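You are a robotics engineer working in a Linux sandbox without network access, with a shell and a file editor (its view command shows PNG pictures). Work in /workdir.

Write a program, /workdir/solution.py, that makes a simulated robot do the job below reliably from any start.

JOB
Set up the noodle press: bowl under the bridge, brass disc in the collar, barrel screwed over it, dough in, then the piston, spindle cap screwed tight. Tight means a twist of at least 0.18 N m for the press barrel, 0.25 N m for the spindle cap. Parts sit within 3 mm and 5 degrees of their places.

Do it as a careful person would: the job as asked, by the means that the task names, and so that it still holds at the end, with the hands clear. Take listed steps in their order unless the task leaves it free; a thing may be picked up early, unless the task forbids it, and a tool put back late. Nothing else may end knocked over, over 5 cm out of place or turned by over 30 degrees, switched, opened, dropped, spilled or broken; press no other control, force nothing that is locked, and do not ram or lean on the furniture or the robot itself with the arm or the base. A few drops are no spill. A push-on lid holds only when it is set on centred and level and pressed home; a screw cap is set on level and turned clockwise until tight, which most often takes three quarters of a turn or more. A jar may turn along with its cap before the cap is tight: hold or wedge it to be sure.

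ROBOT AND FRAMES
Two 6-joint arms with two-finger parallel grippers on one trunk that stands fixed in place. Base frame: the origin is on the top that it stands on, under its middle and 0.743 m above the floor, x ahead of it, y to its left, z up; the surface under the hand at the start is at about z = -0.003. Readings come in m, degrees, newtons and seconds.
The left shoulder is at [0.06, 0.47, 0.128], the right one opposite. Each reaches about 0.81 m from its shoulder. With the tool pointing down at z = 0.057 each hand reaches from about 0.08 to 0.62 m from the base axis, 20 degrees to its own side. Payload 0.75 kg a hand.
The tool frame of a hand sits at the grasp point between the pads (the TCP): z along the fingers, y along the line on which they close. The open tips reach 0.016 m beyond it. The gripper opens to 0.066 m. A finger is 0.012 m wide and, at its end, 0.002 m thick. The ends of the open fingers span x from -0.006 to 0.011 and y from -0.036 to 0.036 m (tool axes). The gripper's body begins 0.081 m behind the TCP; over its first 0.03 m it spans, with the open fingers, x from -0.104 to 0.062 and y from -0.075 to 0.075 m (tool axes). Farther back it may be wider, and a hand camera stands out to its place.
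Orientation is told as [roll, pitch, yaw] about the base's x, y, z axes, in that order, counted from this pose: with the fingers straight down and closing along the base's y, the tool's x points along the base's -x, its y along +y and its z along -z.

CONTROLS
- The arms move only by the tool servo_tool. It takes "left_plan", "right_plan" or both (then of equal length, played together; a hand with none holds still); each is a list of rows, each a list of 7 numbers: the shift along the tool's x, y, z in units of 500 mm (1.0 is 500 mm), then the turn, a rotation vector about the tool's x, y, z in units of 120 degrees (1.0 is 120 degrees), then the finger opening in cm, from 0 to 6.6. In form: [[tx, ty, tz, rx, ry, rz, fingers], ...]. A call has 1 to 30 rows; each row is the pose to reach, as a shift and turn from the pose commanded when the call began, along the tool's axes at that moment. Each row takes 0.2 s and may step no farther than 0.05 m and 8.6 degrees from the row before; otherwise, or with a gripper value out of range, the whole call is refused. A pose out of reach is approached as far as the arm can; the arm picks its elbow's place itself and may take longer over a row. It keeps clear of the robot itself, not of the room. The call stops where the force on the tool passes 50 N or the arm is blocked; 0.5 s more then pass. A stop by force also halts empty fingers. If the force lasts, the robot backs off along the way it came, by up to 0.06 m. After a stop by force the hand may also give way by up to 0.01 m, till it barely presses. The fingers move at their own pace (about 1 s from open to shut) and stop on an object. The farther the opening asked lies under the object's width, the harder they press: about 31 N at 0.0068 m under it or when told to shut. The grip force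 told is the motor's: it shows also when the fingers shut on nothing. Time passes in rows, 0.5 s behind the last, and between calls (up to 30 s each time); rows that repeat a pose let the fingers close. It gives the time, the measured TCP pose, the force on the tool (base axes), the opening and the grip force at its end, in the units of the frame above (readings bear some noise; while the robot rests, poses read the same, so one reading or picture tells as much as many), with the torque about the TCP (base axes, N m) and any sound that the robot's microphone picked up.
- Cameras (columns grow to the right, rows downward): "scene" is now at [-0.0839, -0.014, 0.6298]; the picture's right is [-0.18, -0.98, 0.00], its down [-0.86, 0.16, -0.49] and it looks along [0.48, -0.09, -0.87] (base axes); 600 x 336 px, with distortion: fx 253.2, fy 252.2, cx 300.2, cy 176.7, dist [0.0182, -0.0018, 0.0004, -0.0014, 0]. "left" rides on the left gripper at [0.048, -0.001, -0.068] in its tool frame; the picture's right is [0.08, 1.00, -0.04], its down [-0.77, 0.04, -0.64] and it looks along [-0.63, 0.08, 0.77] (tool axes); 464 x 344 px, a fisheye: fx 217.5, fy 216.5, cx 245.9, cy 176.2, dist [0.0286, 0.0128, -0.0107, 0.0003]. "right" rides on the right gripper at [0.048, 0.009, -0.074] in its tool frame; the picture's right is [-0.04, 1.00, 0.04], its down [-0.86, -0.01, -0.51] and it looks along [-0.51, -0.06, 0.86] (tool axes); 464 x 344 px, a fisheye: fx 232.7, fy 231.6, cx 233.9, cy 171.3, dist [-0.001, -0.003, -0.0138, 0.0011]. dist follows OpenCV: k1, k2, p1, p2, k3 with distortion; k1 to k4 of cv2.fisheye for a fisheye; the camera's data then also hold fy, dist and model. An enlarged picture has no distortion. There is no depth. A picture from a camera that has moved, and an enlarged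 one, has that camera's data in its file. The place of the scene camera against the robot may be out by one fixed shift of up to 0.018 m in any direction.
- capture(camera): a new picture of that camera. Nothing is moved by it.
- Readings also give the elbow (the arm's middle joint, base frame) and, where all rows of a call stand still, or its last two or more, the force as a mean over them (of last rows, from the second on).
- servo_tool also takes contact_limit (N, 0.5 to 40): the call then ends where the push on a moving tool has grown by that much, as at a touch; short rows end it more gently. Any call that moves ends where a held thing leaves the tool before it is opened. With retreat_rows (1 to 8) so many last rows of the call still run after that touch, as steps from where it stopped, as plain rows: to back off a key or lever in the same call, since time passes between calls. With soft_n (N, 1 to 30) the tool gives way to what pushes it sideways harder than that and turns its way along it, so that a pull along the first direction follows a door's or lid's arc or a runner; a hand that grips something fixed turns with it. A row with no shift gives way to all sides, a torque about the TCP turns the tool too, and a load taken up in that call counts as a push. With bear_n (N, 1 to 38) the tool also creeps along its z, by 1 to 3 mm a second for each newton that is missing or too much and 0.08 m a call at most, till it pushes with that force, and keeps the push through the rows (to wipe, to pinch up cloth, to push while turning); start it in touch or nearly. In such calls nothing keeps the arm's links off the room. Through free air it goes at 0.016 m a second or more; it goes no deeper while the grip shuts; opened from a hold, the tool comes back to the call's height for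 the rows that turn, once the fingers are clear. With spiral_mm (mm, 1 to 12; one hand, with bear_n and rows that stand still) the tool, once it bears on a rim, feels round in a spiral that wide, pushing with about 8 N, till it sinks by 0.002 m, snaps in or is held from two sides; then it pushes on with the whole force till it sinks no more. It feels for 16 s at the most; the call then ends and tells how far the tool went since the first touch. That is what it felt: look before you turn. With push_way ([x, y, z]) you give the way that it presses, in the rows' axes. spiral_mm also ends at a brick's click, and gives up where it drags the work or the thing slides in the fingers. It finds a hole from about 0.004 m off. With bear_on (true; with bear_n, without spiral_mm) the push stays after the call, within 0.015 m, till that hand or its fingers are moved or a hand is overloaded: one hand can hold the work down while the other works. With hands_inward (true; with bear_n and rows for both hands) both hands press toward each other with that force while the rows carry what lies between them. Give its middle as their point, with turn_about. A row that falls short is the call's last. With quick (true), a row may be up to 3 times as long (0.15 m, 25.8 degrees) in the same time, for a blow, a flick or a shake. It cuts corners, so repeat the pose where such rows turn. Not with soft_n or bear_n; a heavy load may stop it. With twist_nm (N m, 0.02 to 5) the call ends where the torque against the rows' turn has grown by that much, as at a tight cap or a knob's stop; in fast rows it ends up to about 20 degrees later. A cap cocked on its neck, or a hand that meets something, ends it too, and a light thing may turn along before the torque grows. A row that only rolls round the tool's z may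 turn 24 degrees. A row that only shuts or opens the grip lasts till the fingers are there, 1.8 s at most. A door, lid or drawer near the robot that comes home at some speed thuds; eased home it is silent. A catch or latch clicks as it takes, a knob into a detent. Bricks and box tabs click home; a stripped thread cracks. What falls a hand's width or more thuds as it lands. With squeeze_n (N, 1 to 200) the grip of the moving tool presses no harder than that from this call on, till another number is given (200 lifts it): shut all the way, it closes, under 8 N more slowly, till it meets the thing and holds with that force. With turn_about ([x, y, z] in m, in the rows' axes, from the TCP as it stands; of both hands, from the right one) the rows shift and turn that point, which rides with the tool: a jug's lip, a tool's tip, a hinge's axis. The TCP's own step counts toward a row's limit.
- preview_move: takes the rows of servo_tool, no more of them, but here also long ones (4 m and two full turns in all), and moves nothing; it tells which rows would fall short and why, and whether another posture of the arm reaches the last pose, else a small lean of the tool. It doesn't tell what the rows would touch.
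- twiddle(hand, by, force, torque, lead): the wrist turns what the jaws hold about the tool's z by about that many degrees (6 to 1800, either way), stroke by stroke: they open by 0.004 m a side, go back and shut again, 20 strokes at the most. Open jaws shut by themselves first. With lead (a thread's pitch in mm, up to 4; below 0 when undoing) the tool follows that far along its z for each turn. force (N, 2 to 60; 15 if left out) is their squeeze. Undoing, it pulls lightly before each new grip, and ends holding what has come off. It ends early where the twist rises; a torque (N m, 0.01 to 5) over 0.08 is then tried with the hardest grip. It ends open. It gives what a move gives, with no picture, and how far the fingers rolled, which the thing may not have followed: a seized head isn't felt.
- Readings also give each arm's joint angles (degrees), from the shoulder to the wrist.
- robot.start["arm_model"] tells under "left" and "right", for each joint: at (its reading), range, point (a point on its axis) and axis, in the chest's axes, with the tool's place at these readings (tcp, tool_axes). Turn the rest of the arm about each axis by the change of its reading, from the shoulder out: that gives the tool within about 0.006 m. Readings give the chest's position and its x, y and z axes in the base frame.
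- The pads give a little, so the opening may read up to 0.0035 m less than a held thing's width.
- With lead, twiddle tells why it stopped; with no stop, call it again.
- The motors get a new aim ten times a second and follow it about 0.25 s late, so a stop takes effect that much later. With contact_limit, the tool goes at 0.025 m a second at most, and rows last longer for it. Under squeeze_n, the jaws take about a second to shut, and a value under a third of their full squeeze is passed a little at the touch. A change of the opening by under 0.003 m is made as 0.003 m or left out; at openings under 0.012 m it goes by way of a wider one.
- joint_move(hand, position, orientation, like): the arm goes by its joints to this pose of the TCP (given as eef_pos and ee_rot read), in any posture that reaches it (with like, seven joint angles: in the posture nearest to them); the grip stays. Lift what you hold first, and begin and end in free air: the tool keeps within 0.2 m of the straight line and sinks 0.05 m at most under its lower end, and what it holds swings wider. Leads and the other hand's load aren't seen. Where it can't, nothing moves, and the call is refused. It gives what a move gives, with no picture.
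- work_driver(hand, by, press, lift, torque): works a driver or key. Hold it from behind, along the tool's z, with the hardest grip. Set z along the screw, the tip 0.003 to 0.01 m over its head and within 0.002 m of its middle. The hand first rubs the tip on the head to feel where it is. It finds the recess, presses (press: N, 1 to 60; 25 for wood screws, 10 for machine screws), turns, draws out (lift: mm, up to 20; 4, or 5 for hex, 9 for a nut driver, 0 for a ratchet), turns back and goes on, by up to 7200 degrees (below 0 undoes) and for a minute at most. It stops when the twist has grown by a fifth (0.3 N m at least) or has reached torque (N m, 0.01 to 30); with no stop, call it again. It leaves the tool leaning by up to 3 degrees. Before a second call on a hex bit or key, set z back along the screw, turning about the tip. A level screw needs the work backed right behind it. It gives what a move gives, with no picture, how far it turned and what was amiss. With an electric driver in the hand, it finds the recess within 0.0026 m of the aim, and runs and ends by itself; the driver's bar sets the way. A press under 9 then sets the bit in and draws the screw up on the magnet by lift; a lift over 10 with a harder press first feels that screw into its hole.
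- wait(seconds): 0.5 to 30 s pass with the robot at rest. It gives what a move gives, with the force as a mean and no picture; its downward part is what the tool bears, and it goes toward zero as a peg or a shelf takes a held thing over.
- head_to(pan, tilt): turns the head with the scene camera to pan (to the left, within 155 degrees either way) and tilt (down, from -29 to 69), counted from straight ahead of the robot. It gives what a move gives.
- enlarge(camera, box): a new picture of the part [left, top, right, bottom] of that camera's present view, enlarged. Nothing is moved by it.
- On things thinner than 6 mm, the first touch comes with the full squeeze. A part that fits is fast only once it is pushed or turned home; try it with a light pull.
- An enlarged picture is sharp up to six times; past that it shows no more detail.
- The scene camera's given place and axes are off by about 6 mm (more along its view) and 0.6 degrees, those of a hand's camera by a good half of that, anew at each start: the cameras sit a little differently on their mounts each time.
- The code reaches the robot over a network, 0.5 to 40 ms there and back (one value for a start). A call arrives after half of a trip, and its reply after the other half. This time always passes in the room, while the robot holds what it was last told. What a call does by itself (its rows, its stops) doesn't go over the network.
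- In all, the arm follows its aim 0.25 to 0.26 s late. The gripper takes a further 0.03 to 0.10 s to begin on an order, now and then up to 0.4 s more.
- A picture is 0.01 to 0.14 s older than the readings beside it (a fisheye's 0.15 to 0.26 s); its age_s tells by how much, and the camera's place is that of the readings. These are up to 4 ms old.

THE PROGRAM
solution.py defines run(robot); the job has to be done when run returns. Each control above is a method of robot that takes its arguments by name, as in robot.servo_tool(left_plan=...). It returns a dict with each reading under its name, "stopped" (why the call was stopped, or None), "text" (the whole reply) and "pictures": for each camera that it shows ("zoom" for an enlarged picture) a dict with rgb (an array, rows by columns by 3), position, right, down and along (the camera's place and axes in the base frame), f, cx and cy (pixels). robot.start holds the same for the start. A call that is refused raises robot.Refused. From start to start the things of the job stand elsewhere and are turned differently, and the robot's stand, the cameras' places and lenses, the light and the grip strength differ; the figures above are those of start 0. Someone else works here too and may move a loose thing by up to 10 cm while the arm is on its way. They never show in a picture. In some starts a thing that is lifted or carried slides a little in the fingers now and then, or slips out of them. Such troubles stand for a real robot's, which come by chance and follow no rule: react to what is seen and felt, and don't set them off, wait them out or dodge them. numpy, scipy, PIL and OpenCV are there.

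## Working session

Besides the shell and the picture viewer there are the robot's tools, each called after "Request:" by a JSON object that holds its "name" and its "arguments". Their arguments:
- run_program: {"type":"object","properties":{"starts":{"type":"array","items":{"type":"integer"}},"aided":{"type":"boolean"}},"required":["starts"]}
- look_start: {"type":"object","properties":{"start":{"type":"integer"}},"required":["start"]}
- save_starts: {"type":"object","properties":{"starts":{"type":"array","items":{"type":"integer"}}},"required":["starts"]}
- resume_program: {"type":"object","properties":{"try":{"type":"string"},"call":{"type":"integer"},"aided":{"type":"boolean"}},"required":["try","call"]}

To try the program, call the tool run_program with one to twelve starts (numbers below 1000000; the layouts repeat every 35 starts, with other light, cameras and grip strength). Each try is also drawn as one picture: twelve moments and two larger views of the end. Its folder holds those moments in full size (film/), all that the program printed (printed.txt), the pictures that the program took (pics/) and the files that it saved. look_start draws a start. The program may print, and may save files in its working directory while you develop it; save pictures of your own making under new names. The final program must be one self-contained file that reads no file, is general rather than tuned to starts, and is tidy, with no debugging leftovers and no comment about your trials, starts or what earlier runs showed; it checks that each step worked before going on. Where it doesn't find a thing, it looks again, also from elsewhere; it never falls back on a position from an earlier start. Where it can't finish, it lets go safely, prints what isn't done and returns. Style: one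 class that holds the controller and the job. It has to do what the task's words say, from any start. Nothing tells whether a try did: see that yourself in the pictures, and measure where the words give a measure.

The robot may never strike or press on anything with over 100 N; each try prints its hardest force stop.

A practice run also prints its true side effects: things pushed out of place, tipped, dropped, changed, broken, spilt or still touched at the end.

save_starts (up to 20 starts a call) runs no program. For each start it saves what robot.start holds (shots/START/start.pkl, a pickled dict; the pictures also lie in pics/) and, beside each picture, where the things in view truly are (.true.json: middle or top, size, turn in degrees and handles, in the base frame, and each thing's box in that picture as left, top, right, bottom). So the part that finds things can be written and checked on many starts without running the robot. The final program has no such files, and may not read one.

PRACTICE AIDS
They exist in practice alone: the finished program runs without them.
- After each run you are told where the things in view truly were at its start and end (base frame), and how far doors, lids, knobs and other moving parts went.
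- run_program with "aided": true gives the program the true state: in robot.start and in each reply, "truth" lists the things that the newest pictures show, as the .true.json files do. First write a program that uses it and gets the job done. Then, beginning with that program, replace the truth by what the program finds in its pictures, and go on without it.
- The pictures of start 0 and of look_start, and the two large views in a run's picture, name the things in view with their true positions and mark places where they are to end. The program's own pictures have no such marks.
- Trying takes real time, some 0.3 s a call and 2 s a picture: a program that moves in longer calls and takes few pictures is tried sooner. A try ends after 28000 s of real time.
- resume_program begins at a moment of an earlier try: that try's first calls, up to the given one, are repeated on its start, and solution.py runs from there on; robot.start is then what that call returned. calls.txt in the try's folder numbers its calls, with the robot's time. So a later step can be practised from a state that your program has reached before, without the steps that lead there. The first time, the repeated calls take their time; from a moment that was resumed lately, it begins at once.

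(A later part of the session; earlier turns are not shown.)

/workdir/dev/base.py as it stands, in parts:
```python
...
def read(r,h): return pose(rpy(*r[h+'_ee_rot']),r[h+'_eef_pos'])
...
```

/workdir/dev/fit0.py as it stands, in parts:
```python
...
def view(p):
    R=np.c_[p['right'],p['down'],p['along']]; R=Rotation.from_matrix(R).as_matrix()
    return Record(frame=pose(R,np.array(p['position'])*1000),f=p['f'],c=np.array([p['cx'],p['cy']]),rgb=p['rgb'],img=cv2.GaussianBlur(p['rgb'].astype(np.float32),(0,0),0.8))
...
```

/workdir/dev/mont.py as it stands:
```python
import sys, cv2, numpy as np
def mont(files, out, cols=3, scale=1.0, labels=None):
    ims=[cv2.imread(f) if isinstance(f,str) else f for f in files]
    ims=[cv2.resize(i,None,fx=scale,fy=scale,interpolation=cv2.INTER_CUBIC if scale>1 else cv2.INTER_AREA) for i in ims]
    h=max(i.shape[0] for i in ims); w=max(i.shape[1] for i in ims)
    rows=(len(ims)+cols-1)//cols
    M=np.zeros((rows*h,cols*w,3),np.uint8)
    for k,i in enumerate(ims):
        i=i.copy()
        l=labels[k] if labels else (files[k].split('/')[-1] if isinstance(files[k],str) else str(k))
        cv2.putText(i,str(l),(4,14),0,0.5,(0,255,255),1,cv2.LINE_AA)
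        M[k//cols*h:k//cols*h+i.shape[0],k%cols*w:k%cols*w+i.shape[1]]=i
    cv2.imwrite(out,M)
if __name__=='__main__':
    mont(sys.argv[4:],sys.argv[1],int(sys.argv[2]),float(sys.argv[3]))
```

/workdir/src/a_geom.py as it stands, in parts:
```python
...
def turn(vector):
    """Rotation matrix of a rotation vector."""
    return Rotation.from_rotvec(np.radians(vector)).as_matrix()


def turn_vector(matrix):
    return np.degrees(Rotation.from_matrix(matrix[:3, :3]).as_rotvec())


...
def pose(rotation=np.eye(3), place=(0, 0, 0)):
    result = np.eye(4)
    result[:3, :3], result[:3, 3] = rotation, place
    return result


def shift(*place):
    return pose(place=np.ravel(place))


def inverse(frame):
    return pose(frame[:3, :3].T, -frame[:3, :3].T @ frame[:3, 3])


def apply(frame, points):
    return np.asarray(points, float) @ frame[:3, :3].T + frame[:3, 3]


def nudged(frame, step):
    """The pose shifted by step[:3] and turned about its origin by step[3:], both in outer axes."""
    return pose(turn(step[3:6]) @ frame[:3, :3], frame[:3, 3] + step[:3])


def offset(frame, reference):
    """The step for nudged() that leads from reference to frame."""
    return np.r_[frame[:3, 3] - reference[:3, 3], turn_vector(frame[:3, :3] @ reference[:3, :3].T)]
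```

View /workdir/view/a.png

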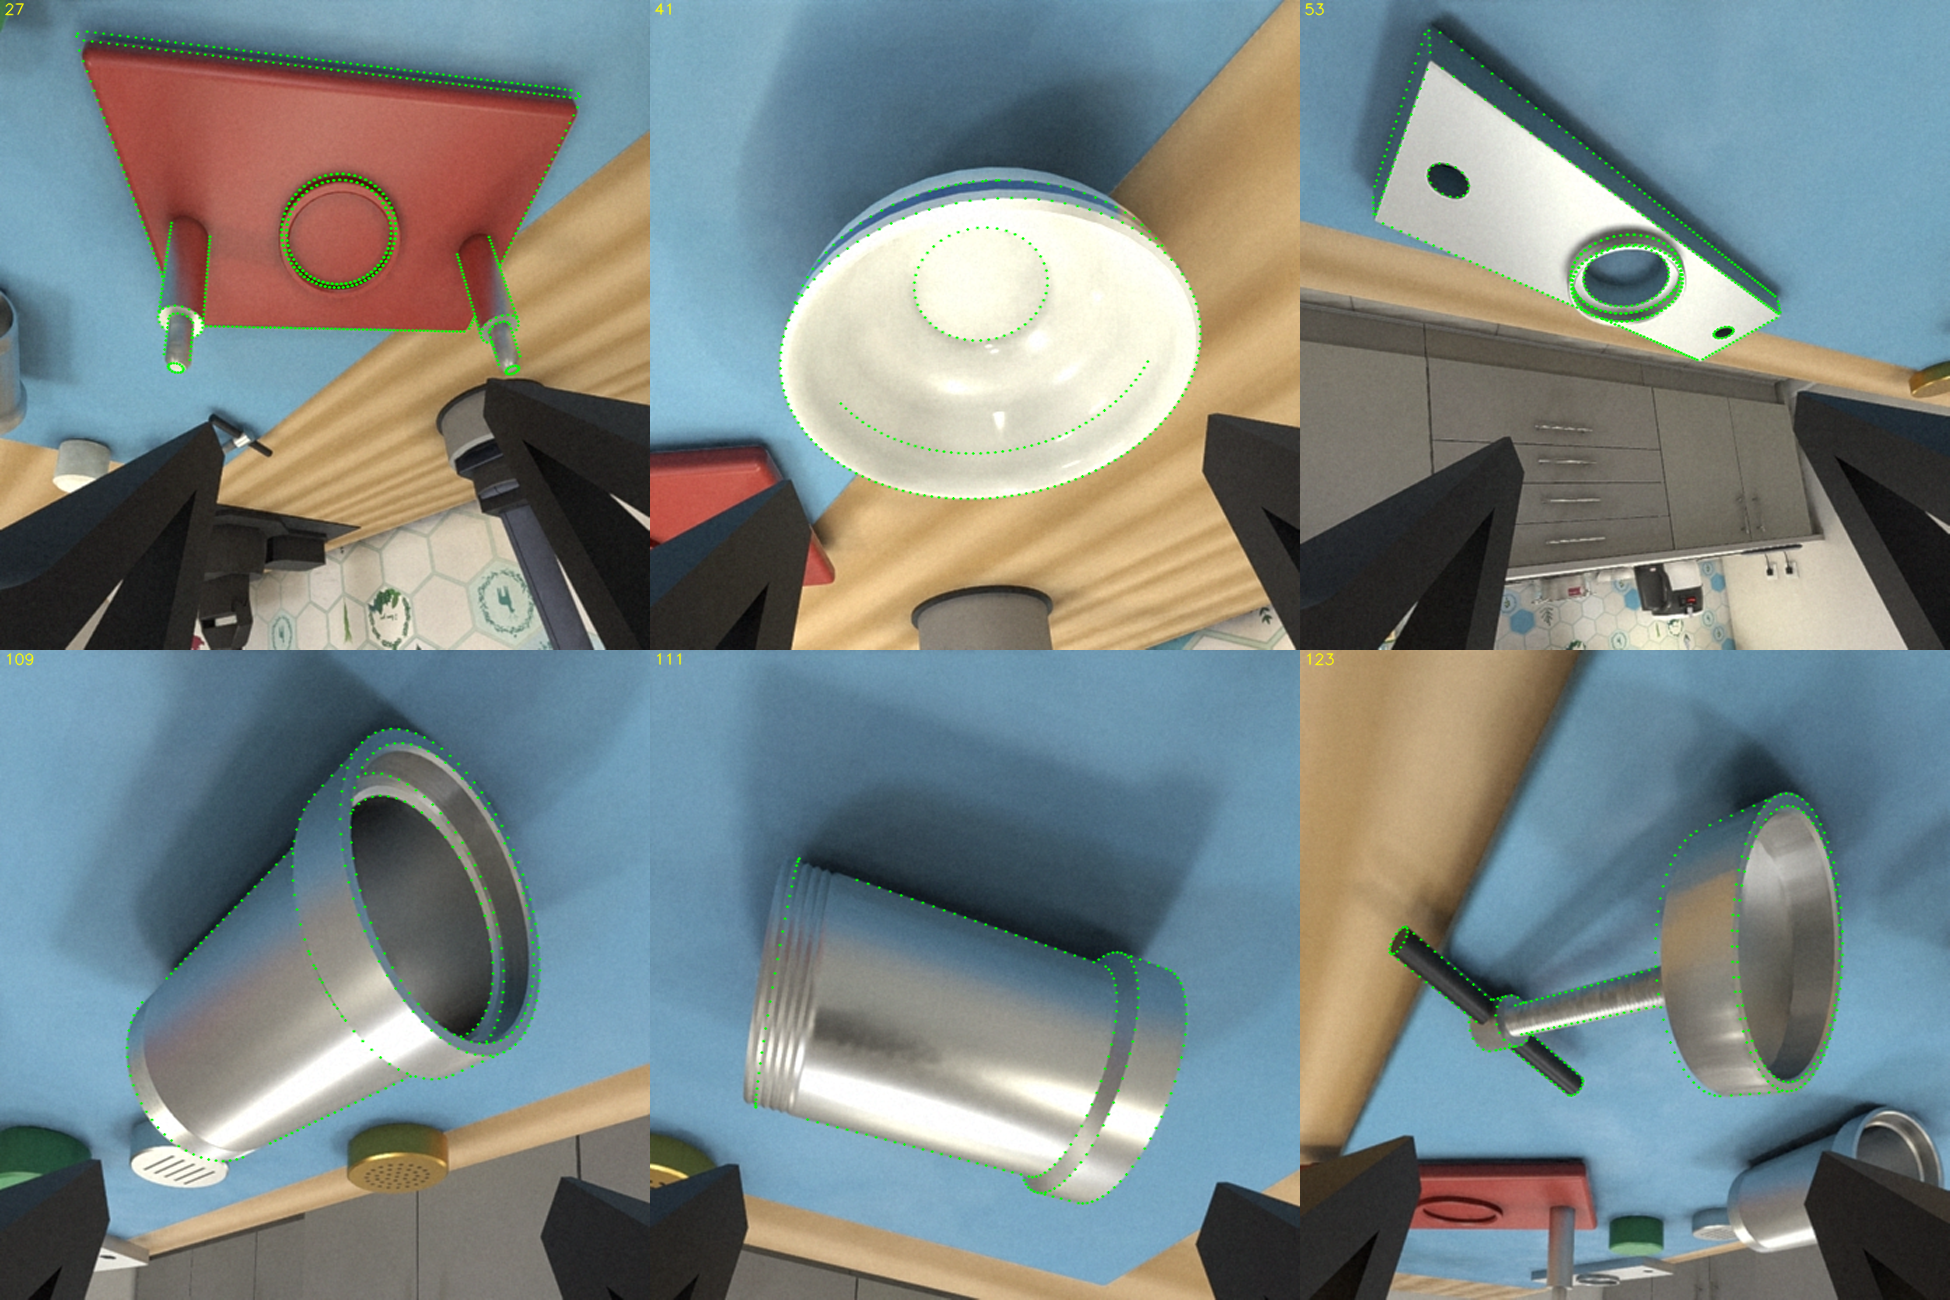

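```bash
cd /workdir; cat > dev/kin0.py <<'E'
def chain(side,q,L=(305.94,300,199.7),bend=11.31):
    T=shift(60,-470*side,128.05); F=[]
    for ax,a,step in zip((Z*side,Y,Y,Z*side,Y,Z*side),q,(0*Z,turn(bend*Y)@Z*L[0],Z*L[1],0*Z,Z*L[2],0*Z)):
        T=T@pose(turn(ax*a)); F.append((T[:3,3].copy(),T[:3,:3]@ax)); T=T@shift(step)
    return T,F
def jacobian(side,q):
    T,F=chain(side,q); return np.array([np.r_[np.cross(a,T[:3,3]-p)*np.pi/180,a] for p,a in F]).T
def readpose(r,h): return pose(Rotation.from_euler('xyz',r[h+'_ee_rot'],degrees=True).as_matrix()@np.diag([-1.,1,-1]),np.array(r[h+'_eef_pos'])*1000)
def readq(r,h): return np.delete(np.array(r[h+'_joint angles']),2)
SIDE={'left':-1,'right':1}
def gravity(side,q,load=0):
    T,F=chain(side,q); sh,el,wr=F[1][0],F[2][0],F[4][0]
    M=[(.8,sh+(el-sh)*.7,1),(.75,el+(wr-el)*.6,2),(.85,apply(T,[-12,0,-115]),5),(load,T[:3,3],5)]
    return np.array([sum(m*9.81e-3*np.cross(c-p,-Z)@a for m,c,k in M if k>=j) for j,(p,a) in enumerate(F)])
def tpose(t):
    c=np.array(t['centre'])*1000; R=turn(t['yaw']*Z)
    if t['tilt']>45: R=R@turn(t['tilt']*X)
    return pose(R,c-R[:,2]*t['size'][2]*500)
E
cat > dev/kin1.py <<'E'
exec(open('/workdir/dev/shapes0.py').read()); exec(open('/workdir/dev/kin0.py').read())
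import pickle; from scipy.optimize import least_squares
np.set_printoptions(suppress=True,precision=2,linewidth=200)
L=pickle.load(open('runs/007_start10/log.pkl','rb')); _,res=pickle.load(open('dev/res2.pkl','rb'))
for h in SIDE:
    E=np.array([offset(readpose(l['state'],h),chain(SIDE[h],readq(l['state'],h))[0]) for l in L if l['cam']==h]); print(h,E.mean(0),E.std(0))
    I=[i for i in res if L[i]['cam']==h and L[i]['tag'] not in('spindle cap','press barrel','noodle press stand')]
    def resid(x,show=False):
        out=[]
        for i in I:
            l=L[i]; t=[t for t in L[i-1]['truth'] if t['name']==l['tag']][0]; q=readq(l['state'],h); Tr=readpose(l['state'],h)
            g=gravity(SIDE[h],q); dq=x[:6]+x[6:12]*g+x[12:18]*np.tanh(g/.03)
            Tt=chain(SIDE[h],q+dq)[0]@inverse(chain(SIDE[h],q)[0])@Tr
            cam=Tt@nudged(inverse(Tr)@view(l['pic']).frame,x[18:24])
            e=offset(cam@res[i],tpose(t))
            if l['tag']!='press bridge': e[5]=0
            if show: print(i,q.round(),e)
            out.append(e*[1,1,1,3,3,3])
        return np.r_[np.ravel(out),x[:18]*.3,x[18:21]/3,x[21:]/.4]
    r=least_squares(resid,np.zeros(24),loss='soft_l1'); print(r.x.reshape(4,6)); resid(r.x,True)
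E
python3 dev/kin1.py | sed 's/  */ /g'
```

```text
left [-0.13 0.28 0.2 -0.02 -0.03 0.05] [0.17 0.24 0.35 0.05 0.05 0.05]
[[-0.68 -0.3 0.34 1.7 -0.56 -2.72]
 [-0. -0.01 0.04 0.51 -0.12 0. ]
 [ 0. -0.3 0.34 -0.03 0.07 0.16]
 [ 0.4 -2.29 0.4 0.04 -0.09 0.06]]
59 [40. 48. 41. 0. 92. 2.] [ 0.35 0.06 -0.07 0.1 0.28 0. ]
61 [41. 49. 40. 0. 92. 12.] [ 0.46 -0.19 0.05 0.15 0.16 0. ]
63 [41. 48. 40. 0. 92. 5.] [ 0.25 -0.12 0.01 0.16 0.14 0. ]
65 [ 30. 49. 45. 30. 83. -86.] [ 0.03 0.07 -0.52 0.13 0.01 0. ]
67 [43. 20. 99. -0. 20. -0.] [ 0.69 -0.45 -0.93 0.03 -0.16 0. ]
69 [ 55. 52. 43. -30. 83. 86.] [ 0.61 0.14 0.3 -0.1 0.18 0. ]
71 [ 49. 61. 18. -25. 94. 66.] [ 0.38 0.15 0.21 0.07 -0.31 0. ]
73 [ 42. 7. 124. 0. 48. -2.] [-0.71 -0.2 0.26 -0.04 -0.01 0. ]
75 [ 42. -1. 118. 0. 63. 121.] [-0.29 -0.29 0.19 0.01 -0.16 0. ]
77 [ 42. -1. 118. 0. 63. 175.] [-0.59 -0.11 0.13 0.04 0.04 0. ]
79 [ 42. 3. 111. 0. 66. 175.] [-0.11 -0.4 0.32 0.01 0.02 0. ]
81 [ 42. -28. 155. -2. 12. 2.] [-0.5 -0.2 -0.68 -0.03 -0.1 0. ]
83 [ 67. -2. 124. -34. 64. 112.] [-0.41 -0.02 -0.13 -0.02 0.01 0. ]
85 [42. 20. 92. 0. 93. 1.] [-0.16 -0.27 1.25 -0.2 -0.14 0. ]
right [-0.22 -0.32 0.08 0.01 0.02 -0.05] [0.24 0.23 0.33 0.07 0.06 0.04]
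[[ 0.44 -1.42 -0.14 0.16 -1.47 -0.29]
 [ 0. 0.07 0.24 0.61 0.23 0.02]
 [ 0. 0.38 -0.14 0.19 0.04 0.62]
 [-1.47 2.53 -0.44 -0.05 -0.01 -0.04]]
31 [ 61. -18. 133. 0. 64. 1.] [ 1.48 -1.87 -0.37 0.01 0.29 0. ]
33 [ 61. -18. 128. -0. 70. -120.] [ 2.78 -2.43 -0.54 0.55 -0.11 0. ]
35 [ 62. -18. 128. -0. 70. -175.] [ 2.4 -1.93 -0.55 0.37 -0.14 0. ]
37 [ 63. -14. 126. -1. 68. -175.] [ 2.27 -1.15 -0.75 0.54 -0.02 0. ]
39 [ 58. -62. 164. 3. 38. -5.] [ 3.12 -0.35 -1.41 0.77 -0.14 0. ]
41 [ 25. -16. 134. 30. 73. -118.] [ 2.23 -0.78 -0.5 -0.09 -0.08 0. ]
43 [ 60. 6. 106. -0. 92. -0.] [ 1.4 -0.95 0.46 -0.09 0.24 0. ]
45 [29. 25. 73. 0. 83. -0.] [-0.38 2.52 1.11 -0.27 0.06 0.09]
47 [ 29. 25. 72. 0. 83. -120.] [-0.17 1.3 0.69 0.73 2.9 0.14]
49 [ 29. 25. 73. 0. 83. -175.] [0.22 1.79 0.94 0.38 1.21 0.19]
51 [ 29. 28. 70. 0. 83. -175.] [0.06 2.3 0.6 0.74 3.58 0.29]
53 [ 29. -7. 130. 0. 16. -1.] [ 0.16 1.51 1.06 0.07 0.82 -0.22]
55 [ 10. 20. 87. 31. 74. -99.] [ 0.07 2.22 0.82 -0.05 1.14 0.16]
57 [ 28. 55. 24. 1. 118. -15.] [ 2.48 3.27 2.03 -0.44 -0.23 0.06]
87 [52. 41. 63. -1. 74. 1.] [-0.11 0.78 -0.38 0.12 0.44 0. ]
89 [ 51. 39. 57. -0. 84. -120.] [ 0.52 -0.77 -0.27 -0.27 0.31 0. ]
91 [ 51. 39. 58. -0. 84. -175.] [ 0.53 -0.41 -0.53 -0.36 0.42 0. ]
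93 [ 52. 48. 40. -1. 92. -175.] [ 0.21 0.31 0.17 -0.43 0.6 0. ]
95 [ 51. 12. 114. 3. 14. -4.] [ 0.59 -0.25 -0.57 -0.05 0.5 0. ]
97 [ 37. 34. 71. 31. 74. -94.] [-0.03 0.1 -0.32 -0.47 0.34 0. ]
99 [ 49. 58. 20. 7. 106. -33.] [ 0.74 0.97 -0.17 -0.37 0.42 0. ]
```

```bash
cd /workdir; cat > dev/mot0.py <<'E'
import pickle,time
np.set_printoptions(suppress=True,precision=2,linewidth=200)
LIM=np.array([[-175,175],[-104,70],[2,178],[-175,175],[-105,126],[-175,175.]])
def ik(side,T,L=(305.94,300,199.7),bend=11.31):
    w=T[:3,3]-T[:3,2]*L[2]-[60,-470*side,128.05]; d=np.linalg.norm(w)
    c=(d*d-L[0]**2-L[1]**2)/(2*L[0]*L[1])
    if abs(c)>=1: return None
    e=np.arccos(c); a=np.arctan2(np.hypot(*w[:2]),w[2])-np.arctan2(L[1]*np.sin(e),L[0]+L[1]*c)
    q=np.degrees([np.arctan2(w[1],w[0]),a,e])+[0,-bend,bend]
    R=(turn(q[0]*Z)@turn((q[1]+q[2])*Y)).T@T[:3,:3]
    q=np.r_[q,np.degrees([np.arctan2(R[1,2],R[0,2]),np.arccos(np.clip(R[2,2],-1,1)),np.arctan2(R[2,1],-R[2,0])])]*[side,1,1,side,1,side]
    return q if ((q>LIM[:,0]+2)&(q<LIM[:,1]-2)).all() and q[4]>8 else None
def fproj(p,P):
    d=np.atleast_2d(P)/1000-p['position']; c=np.c_[d@p['right'],d@p['down'],d@p['along']]
    if p.get('model')=='fisheye':
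        r=np.hypot(c[:,0],c[:,1]); th=np.arctan2(r,c[:,2]); k=p['dist']; td=th*(1+k[0]*th**2+k[1]*th**4+k[2]*th**6+k[3]*th**8)
        xy=c[:,:2]*(td/r)[:,None]
    else: xy=c[:,:2]/c[:,2:]
    return xy*p['f']+[p['cx'],p['cy']]
def down(yaw,tilt=0): return turn(yaw*Z)@turn((180-tilt)*Y)
class Dev:
    def __init__(s,robot):
        s.r=robot; s.last=robot.start; s.log=[]
        s.cmd={h:readpose(s.last,h) for h in SIDE}; s.w={h:66 for h in SIDE}; s.moves=[]
        s.qc={h:ik(SIDE[h],s.cmd[h]) for h in SIDE}
    def q(s,h):
        q=ik(SIDE[h],readpose(s.last,h)); return readq(s.last,h) if q is None else q
    def send(s,h,Q,**kw):
        for k in range(0,len(Q),30):
            rows=[]
            for q in Q[k:k+30]:
                T=chain(SIDE[h],q)[0]; D=inverse(s.cmd[h])@T; rows.append([float(x) for x in(*(D[:3,3]/500),*(turn_vector(D)/120),s.w[h]/10)])
            q0=s.q(h); s.last=s.r.servo_tool(**{h+'_plan':rows},**kw); s.cmd[h]=T; s.qc[h]=q
            s.moves.append(dict(h=h,q0=q0,qc=q,q=s.q(h),F=s.last[h+'_contact_force'],M=s.last[h+'_ft_torque'],n=len(rows)))
            if s.last['stopped']: print('STOP',s.last['stopped']); break
        return s.last
    def goq(s,h,q,hold=0,step=40):
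        q0=s.qc[h]; P=[chain(SIDE[h],q0+(q-q0)*t)[0] for t in np.linspace(0,1,11)]
        D=np.array([offset(a,b) for a,b in zip(P,P[1:])]); n=int(10*max(np.linalg.norm(D[:,:3],axis=1).max()/step,np.linalg.norm(D[:,3:],axis=1).max()/7.5,np.abs(q-q0).max()/100))+1
        return s.send(h,[q0+(q-q0)*k/n for k in range(1,n+1)]+[q]*hold)
    def snap(s,cam,box=None,tag=''):
        r=s.r.capture(camera=cam) if box is None else s.r.enlarge(camera=cam,box=[int(b) for b in box])
        p=r['pictures'][cam if box is None else 'zoom']
        s.log.append(dict(cam=cam,tag=tag,box=box,pic=p,truth=r.get('truth'),state={k:v for k,v in s.last.items() if k not in('pictures','truth','text')}))
        return p
    def shot(s,cam,c,rad,tag):
        p=s.snap(cam,tag='full'); u=fproj(p,c)[0]; hw=rad*p['f']/np.linalg.norm(c-p['position']*1000); H,W=p['rgb'].shape[:2]
        try: s.snap(cam,[max(0,u[0]-hw),max(0,u[1]-hw),min(W,u[0]+hw),min(H,u[1]+hw)],tag)
        except s.r.Refused as e: print(tag,e)
    def save(s): pickle.dump(s.log,open('log.pkl','wb')); pickle.dump(s.moves,open('moves.pkl','wb'))
E
cat src/a_geom.py dev/kin0.py dev/mot0.py > solution.py; cat >> solution.py <<'E'
def run(robot):
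    d=Dev(robot); T={t['name']:t for t in robot.start['truth'] if 'size' in t}
    park=np.array([5,-15,100,0,95,0.])
    for h in SIDE: d.goq(h,park)
    spots=[('noodle press stand',(70,0,76),22),('noodle press stand',(0,0,12),38),('press bridge',(0,0,12),36),('press bridge',(72,0,8),30),('blue-rimmed bowl',(0,0,20),66),('press barrel',(0,0,43),60),('spindle cap',(0,0,14),42),('spindle cap',(0,0,97),48),('green piston',(0,0,11),35),('brass noodle disc',(0,0,7),35)]
    for n,c,rad in spots:
        F=tpose(T[n]); c=apply(F,c); d.shot('scene',c,rad+15,n); h='left' if c[1]>0 else 'right'
        for el in(4,25,60):
            opts=[]
            for az in range(0,360,15):
                R=down(az,90-el-35); a=turn(az*Z)@turn(el*Y)@X; eye=c-a*150
                P=pose(R,eye-R@[50,0,-72])
                low=min(apply(P,[[62,0,-111],[62,0,-60],[30,0,-230]])[:,2]); P[2,3]+=max(0,24-low)
                pts=apply(P,[[0,y,z] for y in(-35,35) for z in(10,-30,-60)]+[[x,y,-95] for x in(0,25) for y in(-75,-35,0,35,75)]+[[55,0,-70],[30,0,-150],[30,0,-200]])
                if any(((np.linalg.norm(pts[:,:2]-np.array(t['centre'][:2])*1000,axis=1)<max(t['size'])*500+30)&(pts[:,2]<t['foot_top_z'][1]*1000+25)).any() for m,t in T.items() if m not in('blue board',n)) or np.linalg.norm(pts[:,:2],axis=1).min()<130: continue
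                if n=='noodle press stand' and (np.abs(apply(inverse(F),pts)-[0,0,45])<[110,45,65]).all(1).any(): continue
                q=ik(SIDE[h],P); qu=ik(SIDE[h],shift(0,0,max(0,170-P[2,3]))@P)
                if q is not None and qu is not None and np.abs(q-qu).max()<60: opts.append((q,qu,P))
            print(n,el,len(opts))
            for i in sorted({0,len(opts)//2,len(opts)-1}) if opts else []:
                q,qu,P=opts[i]; d.goq(h,qu); d.goq(h,q,2); d.shot(h,c,rad+6,n); d.goq(h,qu)
        d.goq(h,park)
    d.save()
E
```

```text
(no output)
```

Request:
{"name": "run_program", "arguments": {"starts": [27,11], "aided": true}}

```text
start 27: the program ran to its end; ended at 612 s after 455 calls; force stops 0; side effects: none; picture: runs/008_start27/film.png
truly, at the start (base frame, m): noodle press stand middle [0.189, 0.042, 0.052], turned 84.0 degrees; blue-rimmed bowl middle [0.176, -0.198, 0.028], turned 113.0 degrees; press bridge middle [0.31, -0.167, 0.014], turned -77.0 degrees; brass noodle disc middle [0.459, -0.1, 0.013], turned -162.0 degrees; rice dough roll middle [0.446, 0.144, 0.027], turned -109.0 degrees; green piston middle [0.153, 0.31, 0.017], turned 107.0 degrees; press barrel middle [0.309, 0.272, 0.032], turned 76.0 degrees; spindle cap middle [0.465, 0.33, 0.021], turned 109.0 degrees; blue board middle [0.302, -0.003, 0.001], turned 91.0 degrees; slotted steel disc middle [0.4, 0.082, 0.013], turned 91.0 degrees
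truly, at the end (base frame, m): noodle press stand middle [0.189, 0.042, 0.052], turned 84.0 degrees; blue-rimmed bowl middle [0.187, -0.181, 0.028], turned 104.0 degrees; press bridge middle [0.31, -0.167, 0.014], turned -77.0 degrees; brass noodle disc middle [0.459, -0.1, 0.013], turned -162.0 degrees; rice dough roll middle [0.446, 0.144, 0.027], turned -109.0 degrees; green piston middle [0.153, 0.31, 0.017], turned 107.0 degrees; press barrel middle [0.309, 0.272, 0.032], turned 76.0 degrees; spindle cap middle [0.453, 0.338, 0.021], turned 92.0 degrees
truly, parts that move: red gift box left inner wall turns from 90 (shut) to 0 (open) degrees: -0 at the start, -0 to -0 on the way, -0 at the end; red gift box left wall top turns from 90 (shut) to 0 (open) degrees: -0 at the start, -0 to -0 on the way, -0 at the end; red gift box left outer wall turns from 90 (shut) to 0 (open) degrees: -0 at the start, -0 to -0 on the way, -0 at the end; red gift box left front ear turns from 90 (shut) to 0 (open) degrees: -0 at the start, -0 to -0 on the way, -0 at the end
noodle press stand 4 6
noodle press stand 25 11
noodle press stand 60 23
noodle press stand 4 1
noodle press stand 25 2
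noodle press stand 60 0
press bridge 4 7
press bridge 25 9
press bridge 60 23
press bridge 4 7
press bridge 25 16
press bridge 60 23
blue-rimmed bowl 4 3
blue-rimmed bowl 25 7
blue-rimmed bowl 60 23
press barrel 4 2
press barrel 25 17
press barrel 60 23
spindle cap 4 7
spindle cap 25 12
spindle cap 60 24
spindle cap 4 8
spindle cap 25 15
spindle cap 60 23
green piston 4 10
green piston 25 18
green piston 60 23
brass noodle disc 4 3
brass noodle disc 25 3
brass noodle disc 60 19

start 11: the program ran to its end; ended at 505 s after 368 calls; force stops 0; side effects: none; picture: runs/008_start11/film.png
truly, at the start (base frame, m): noodle press stand middle [0.319, 0.045, 0.047], turned -97.0 degrees; blue-rimmed bowl middle [0.218, -0.216, 0.024], turned -124.0 degrees; press bridge middle [0.441, -0.249, 0.012], turned -103.0 degrees; brass noodle disc middle [0.437, -0.094, 0.01], turned -91.0 degrees; rice dough roll middle [0.307, 0.334, 0.014], turned 16.0 degrees; green piston middle [0.504, 0.017, 0.015], turned 153.0 degrees; press barrel middle [0.192, 0.103, 0.028], turned -134.0 degrees; spindle cap middle [0.399, 0.313, 0.017], turned 3.0 degrees; blue board middle [0.335, -0.035, -0.001], turned 87.0 degrees; slotted steel disc middle [0.436, 0.04, 0.01], turned 87.0 degrees
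truly, at the end (base frame, m): noodle press stand middle [0.319, 0.045, 0.047], turned -97.0 degrees; blue-rimmed bowl middle [0.219, -0.214, 0.024], turned -120.0 degrees; press bridge middle [0.441, -0.249, 0.012], turned -103.0 degrees; brass noodle disc middle [0.437, -0.094, 0.01], turned -91.0 degrees; rice dough roll middle [0.307, 0.334, 0.014], turned 16.0 degrees; green piston middle [0.504, 0.017, 0.015], turned 153.0 degrees; press barrel middle [0.193, 0.103, 0.029], turned -138.0 degrees; spindle cap middle [0.399, 0.313, 0.017], turned 3.0 degrees; red gift box left inner wall middle [0.421, 0.669, -0.005], turned to -0.0 degrees (shut 90.0, open 0.0); red gift box left wall top middle [0.421, 0.701, -0.005], turned to -0.0 degrees (shut 90.0, open 0.0); red gift box left outer wall middle [0.421, 0.734, -0.005], turned to -0.0 degrees (shut 90.0, open 0.0); red gift box left back ear middle [0.344, 0.745, -0.005], turned to 0.0 degrees (shut 90.0, open 0.0); red gift box left lid wing middle [0.265, 0.753, -0.005], turned to 0.0 degrees (shut 90.0, open 0.0); red gift box left front ear middle [0.498, 0.746, -0.005], turned to -0.0 degrees (shut 90.0, open 0.0)
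truly, parts that move: red gift box left inner wall turns from 90 (shut) to 0 (open) degrees: -0 at the start, -0 to -0 on the way, -0 at the end; red gift box left wall top turns from 90 (shut) to 0 (open) degrees: -0 at the start, -0 to -0 on the way, -0 at the end; red gift box left outer wall turns from 90 (shut) to 0 (open) degrees: -0 at the start, -0 to -0 on the way, -0 at the end; red gift box left back ear turns from 90 (shut) to 0 (open) degrees: 0 at the start, 0 to 0 on the way, 0 at the end; red gift box left lid wing turns from 90 (shut) to 0 (open) degrees: 0 at the start, 0 to 0 on the way, 0 at the end; red gift box left front ear turns from 90 (shut) to 0 (open) degrees: -0 at the start, -0 to -0 on the way, -0 at the end
noodle press stand 4 8
noodle press stand 25 12
noodle press stand 60 23
noodle press stand 4 0
noodle press stand 25 0
noodle press stand 60 0
press bridge 4 9
press bridge 25 17
press bridge 60 23
press bridge 4 13
press bridge 25 20
press bridge 60 24
blue-rimmed bowl 4 8
blue-rimmed bowl 25 22
blue-rimmed bowl 60 23
press barrel 4 2
press barrel 25 5
press barrel 60 9
spindle cap 4 8
spindle cap 25 13
spindle cap 60 23
spindle cap 4 5
spindle cap 25 14
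spindle cap 60 23
green piston 4 1
green piston 25 0
green piston 60 0
brass noodle disc 4 0
brass noodle disc 25 0
brass noodle disc 60 23
```

```bash
cd /workdir; ls runs; cat src/a_geom.py dev/kin0.py dev/mot0.py > solution.py; cat >> solution.py <<'E'
def run(robot):
    d=Dev(robot)
    for h in SIDE: d.goq(h,ik(SIDE[h],pose(down(-90*SIDE[h]*-1,-15),[300,-170*SIDE[h],200])),2)
    for w in(66,45,25,12,66):
        for h in SIDE:
            d.w[h]=w; d.send(h,[d.qc[h]]*4); 
            d.shot(h,apply(readpose(d.last,h),[5,0,-8]),w*.4+18,'fingers')
    if abs(robot.start['head pan, tilt'][0]+10.4)<.2:
        d.goq('right',ik(1,pose(down(0),[300,-100,190])),2)
        d.goq('left',ik(-1,pose(down(-90,55),[300,180,230])),5)
        for yaw in(0,90,180,-80):
            d.goq('right',ik(1,pose(down(yaw),[300,-100,190])),2)
            d.shot('left',np.array([300,-100,280]),150,'hand'); d.shot('left',np.array([300,-100,220]),65,'handz')
    rng=np.random.default_rng(0); h='right'
    for amp in [3]*8+[1]*12+[.3]*12:
        d.send(h,list(np.linspace(d.qc[h],d.qc[h]+rng.normal(size=6)*amp*[1,.5,.7,1,1,1],4)[1:]))
    d.save()
E
```

```text
002_start1
004_start0
005_start0
006_start35
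007_start10
008_start11
008_start27
```

Request:
{"name": "run_program", "arguments": {"starts": [0], "aided": true}}

```text
start 0: the program ran to its end; ended at 85 s after 87 calls; force stops 0; side effects: none; picture: runs/009_start0/film.png
truly, at the start (base frame, m): noodle press stand middle [0.188, -0.08, 0.051], turned 43.0 degrees; blue-rimmed bowl middle [0.157, -0.283, 0.028], turned 125.0 degrees; press bridge middle [0.39, -0.171, 0.015], turned 63.0 degrees; brass noodle disc middle [0.457, 0.087, 0.014], turned -85.0 degrees; rice dough roll middle [0.359, 0.248, 0.027], turned 150.0 degrees; green piston middle [0.505, 0.23, 0.018], turned 15.0 degrees; press barrel middle [0.245, 0.125, 0.032], turned 83.0 degrees; spindle cap middle [0.27, 0.309, 0.017], turned -94.0 degrees; blue board middle [0.308, -0.058, 0.002], turned 80.0 degrees; slotted steel disc middle [0.419, 0.003, 0.014], turned 80.0 degrees
truly, at the end (base frame, m): noodle press stand middle [0.188, -0.08, 0.051], turned 43.0 degrees; blue-rimmed bowl middle [0.157, -0.283, 0.028], turned 125.0 degrees; press bridge middle [0.39, -0.171, 0.015], turned 63.0 degrees; brass noodle disc middle [0.457, 0.087, 0.014], turned -85.0 degrees; rice dough roll middle [0.359, 0.248, 0.027], turned 150.0 degrees; green piston middle [0.505, 0.23, 0.018], turned 15.0 degrees; press barrel middle [0.245, 0.125, 0.032], turned 83.0 degrees; spindle cap middle [0.27, 0.309, 0.017], turned -94.0 degrees; blue board middle [0.308, -0.058, 0.002], turned 80.0 degrees; slotted steel disc middle [0.419, 0.003, 0.014], turned 80.0 degrees
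```

```bash
cd /workdir
python3 - <<'E'
import sys; sys.path.insert(0,'dev')
from mont import *; import pickle
ims=[];lab=[]
L=pickle.load(open('runs/008_start27/log.pkl','rb'))
S=[i for i,l in enumerate(L) if l['tag']!='full' and l['cam']=='scene']
for i in [S[0]+2,S[1]+2,S[2]+2,S[2]+16,S[4]+2,S[5]+2,S[5]+8,S[6]+2]:
    ims.append(L[i]['pic']['rgb'][::-1,::-1,::-1]); lab.append(i)
mont(ims,'view/a.png',4,1,lab)
L=pickle.load(open('runs/009_start0/log.pkl','rb'))
I=[i for i,l in enumerate(L) if l['tag'].startswith('hand')][:4]+[i for i,l in enumerate(L) if l['tag']=='fingers' and l['cam']=='right'][:4]
mont([(255*(L[i]['pic']['rgb'][::-1,::-1,::-1]/255)**.6).astype(np.uint8) for i in I],'view/b.png',4,1,I)
print([L[i]['state']['right_width'] for i in I])
E
```

```text
[0.0657, 0.0657, 0.0657, 0.0657, 0.0661, 0.0448, 0.0251, 0.0122]
```

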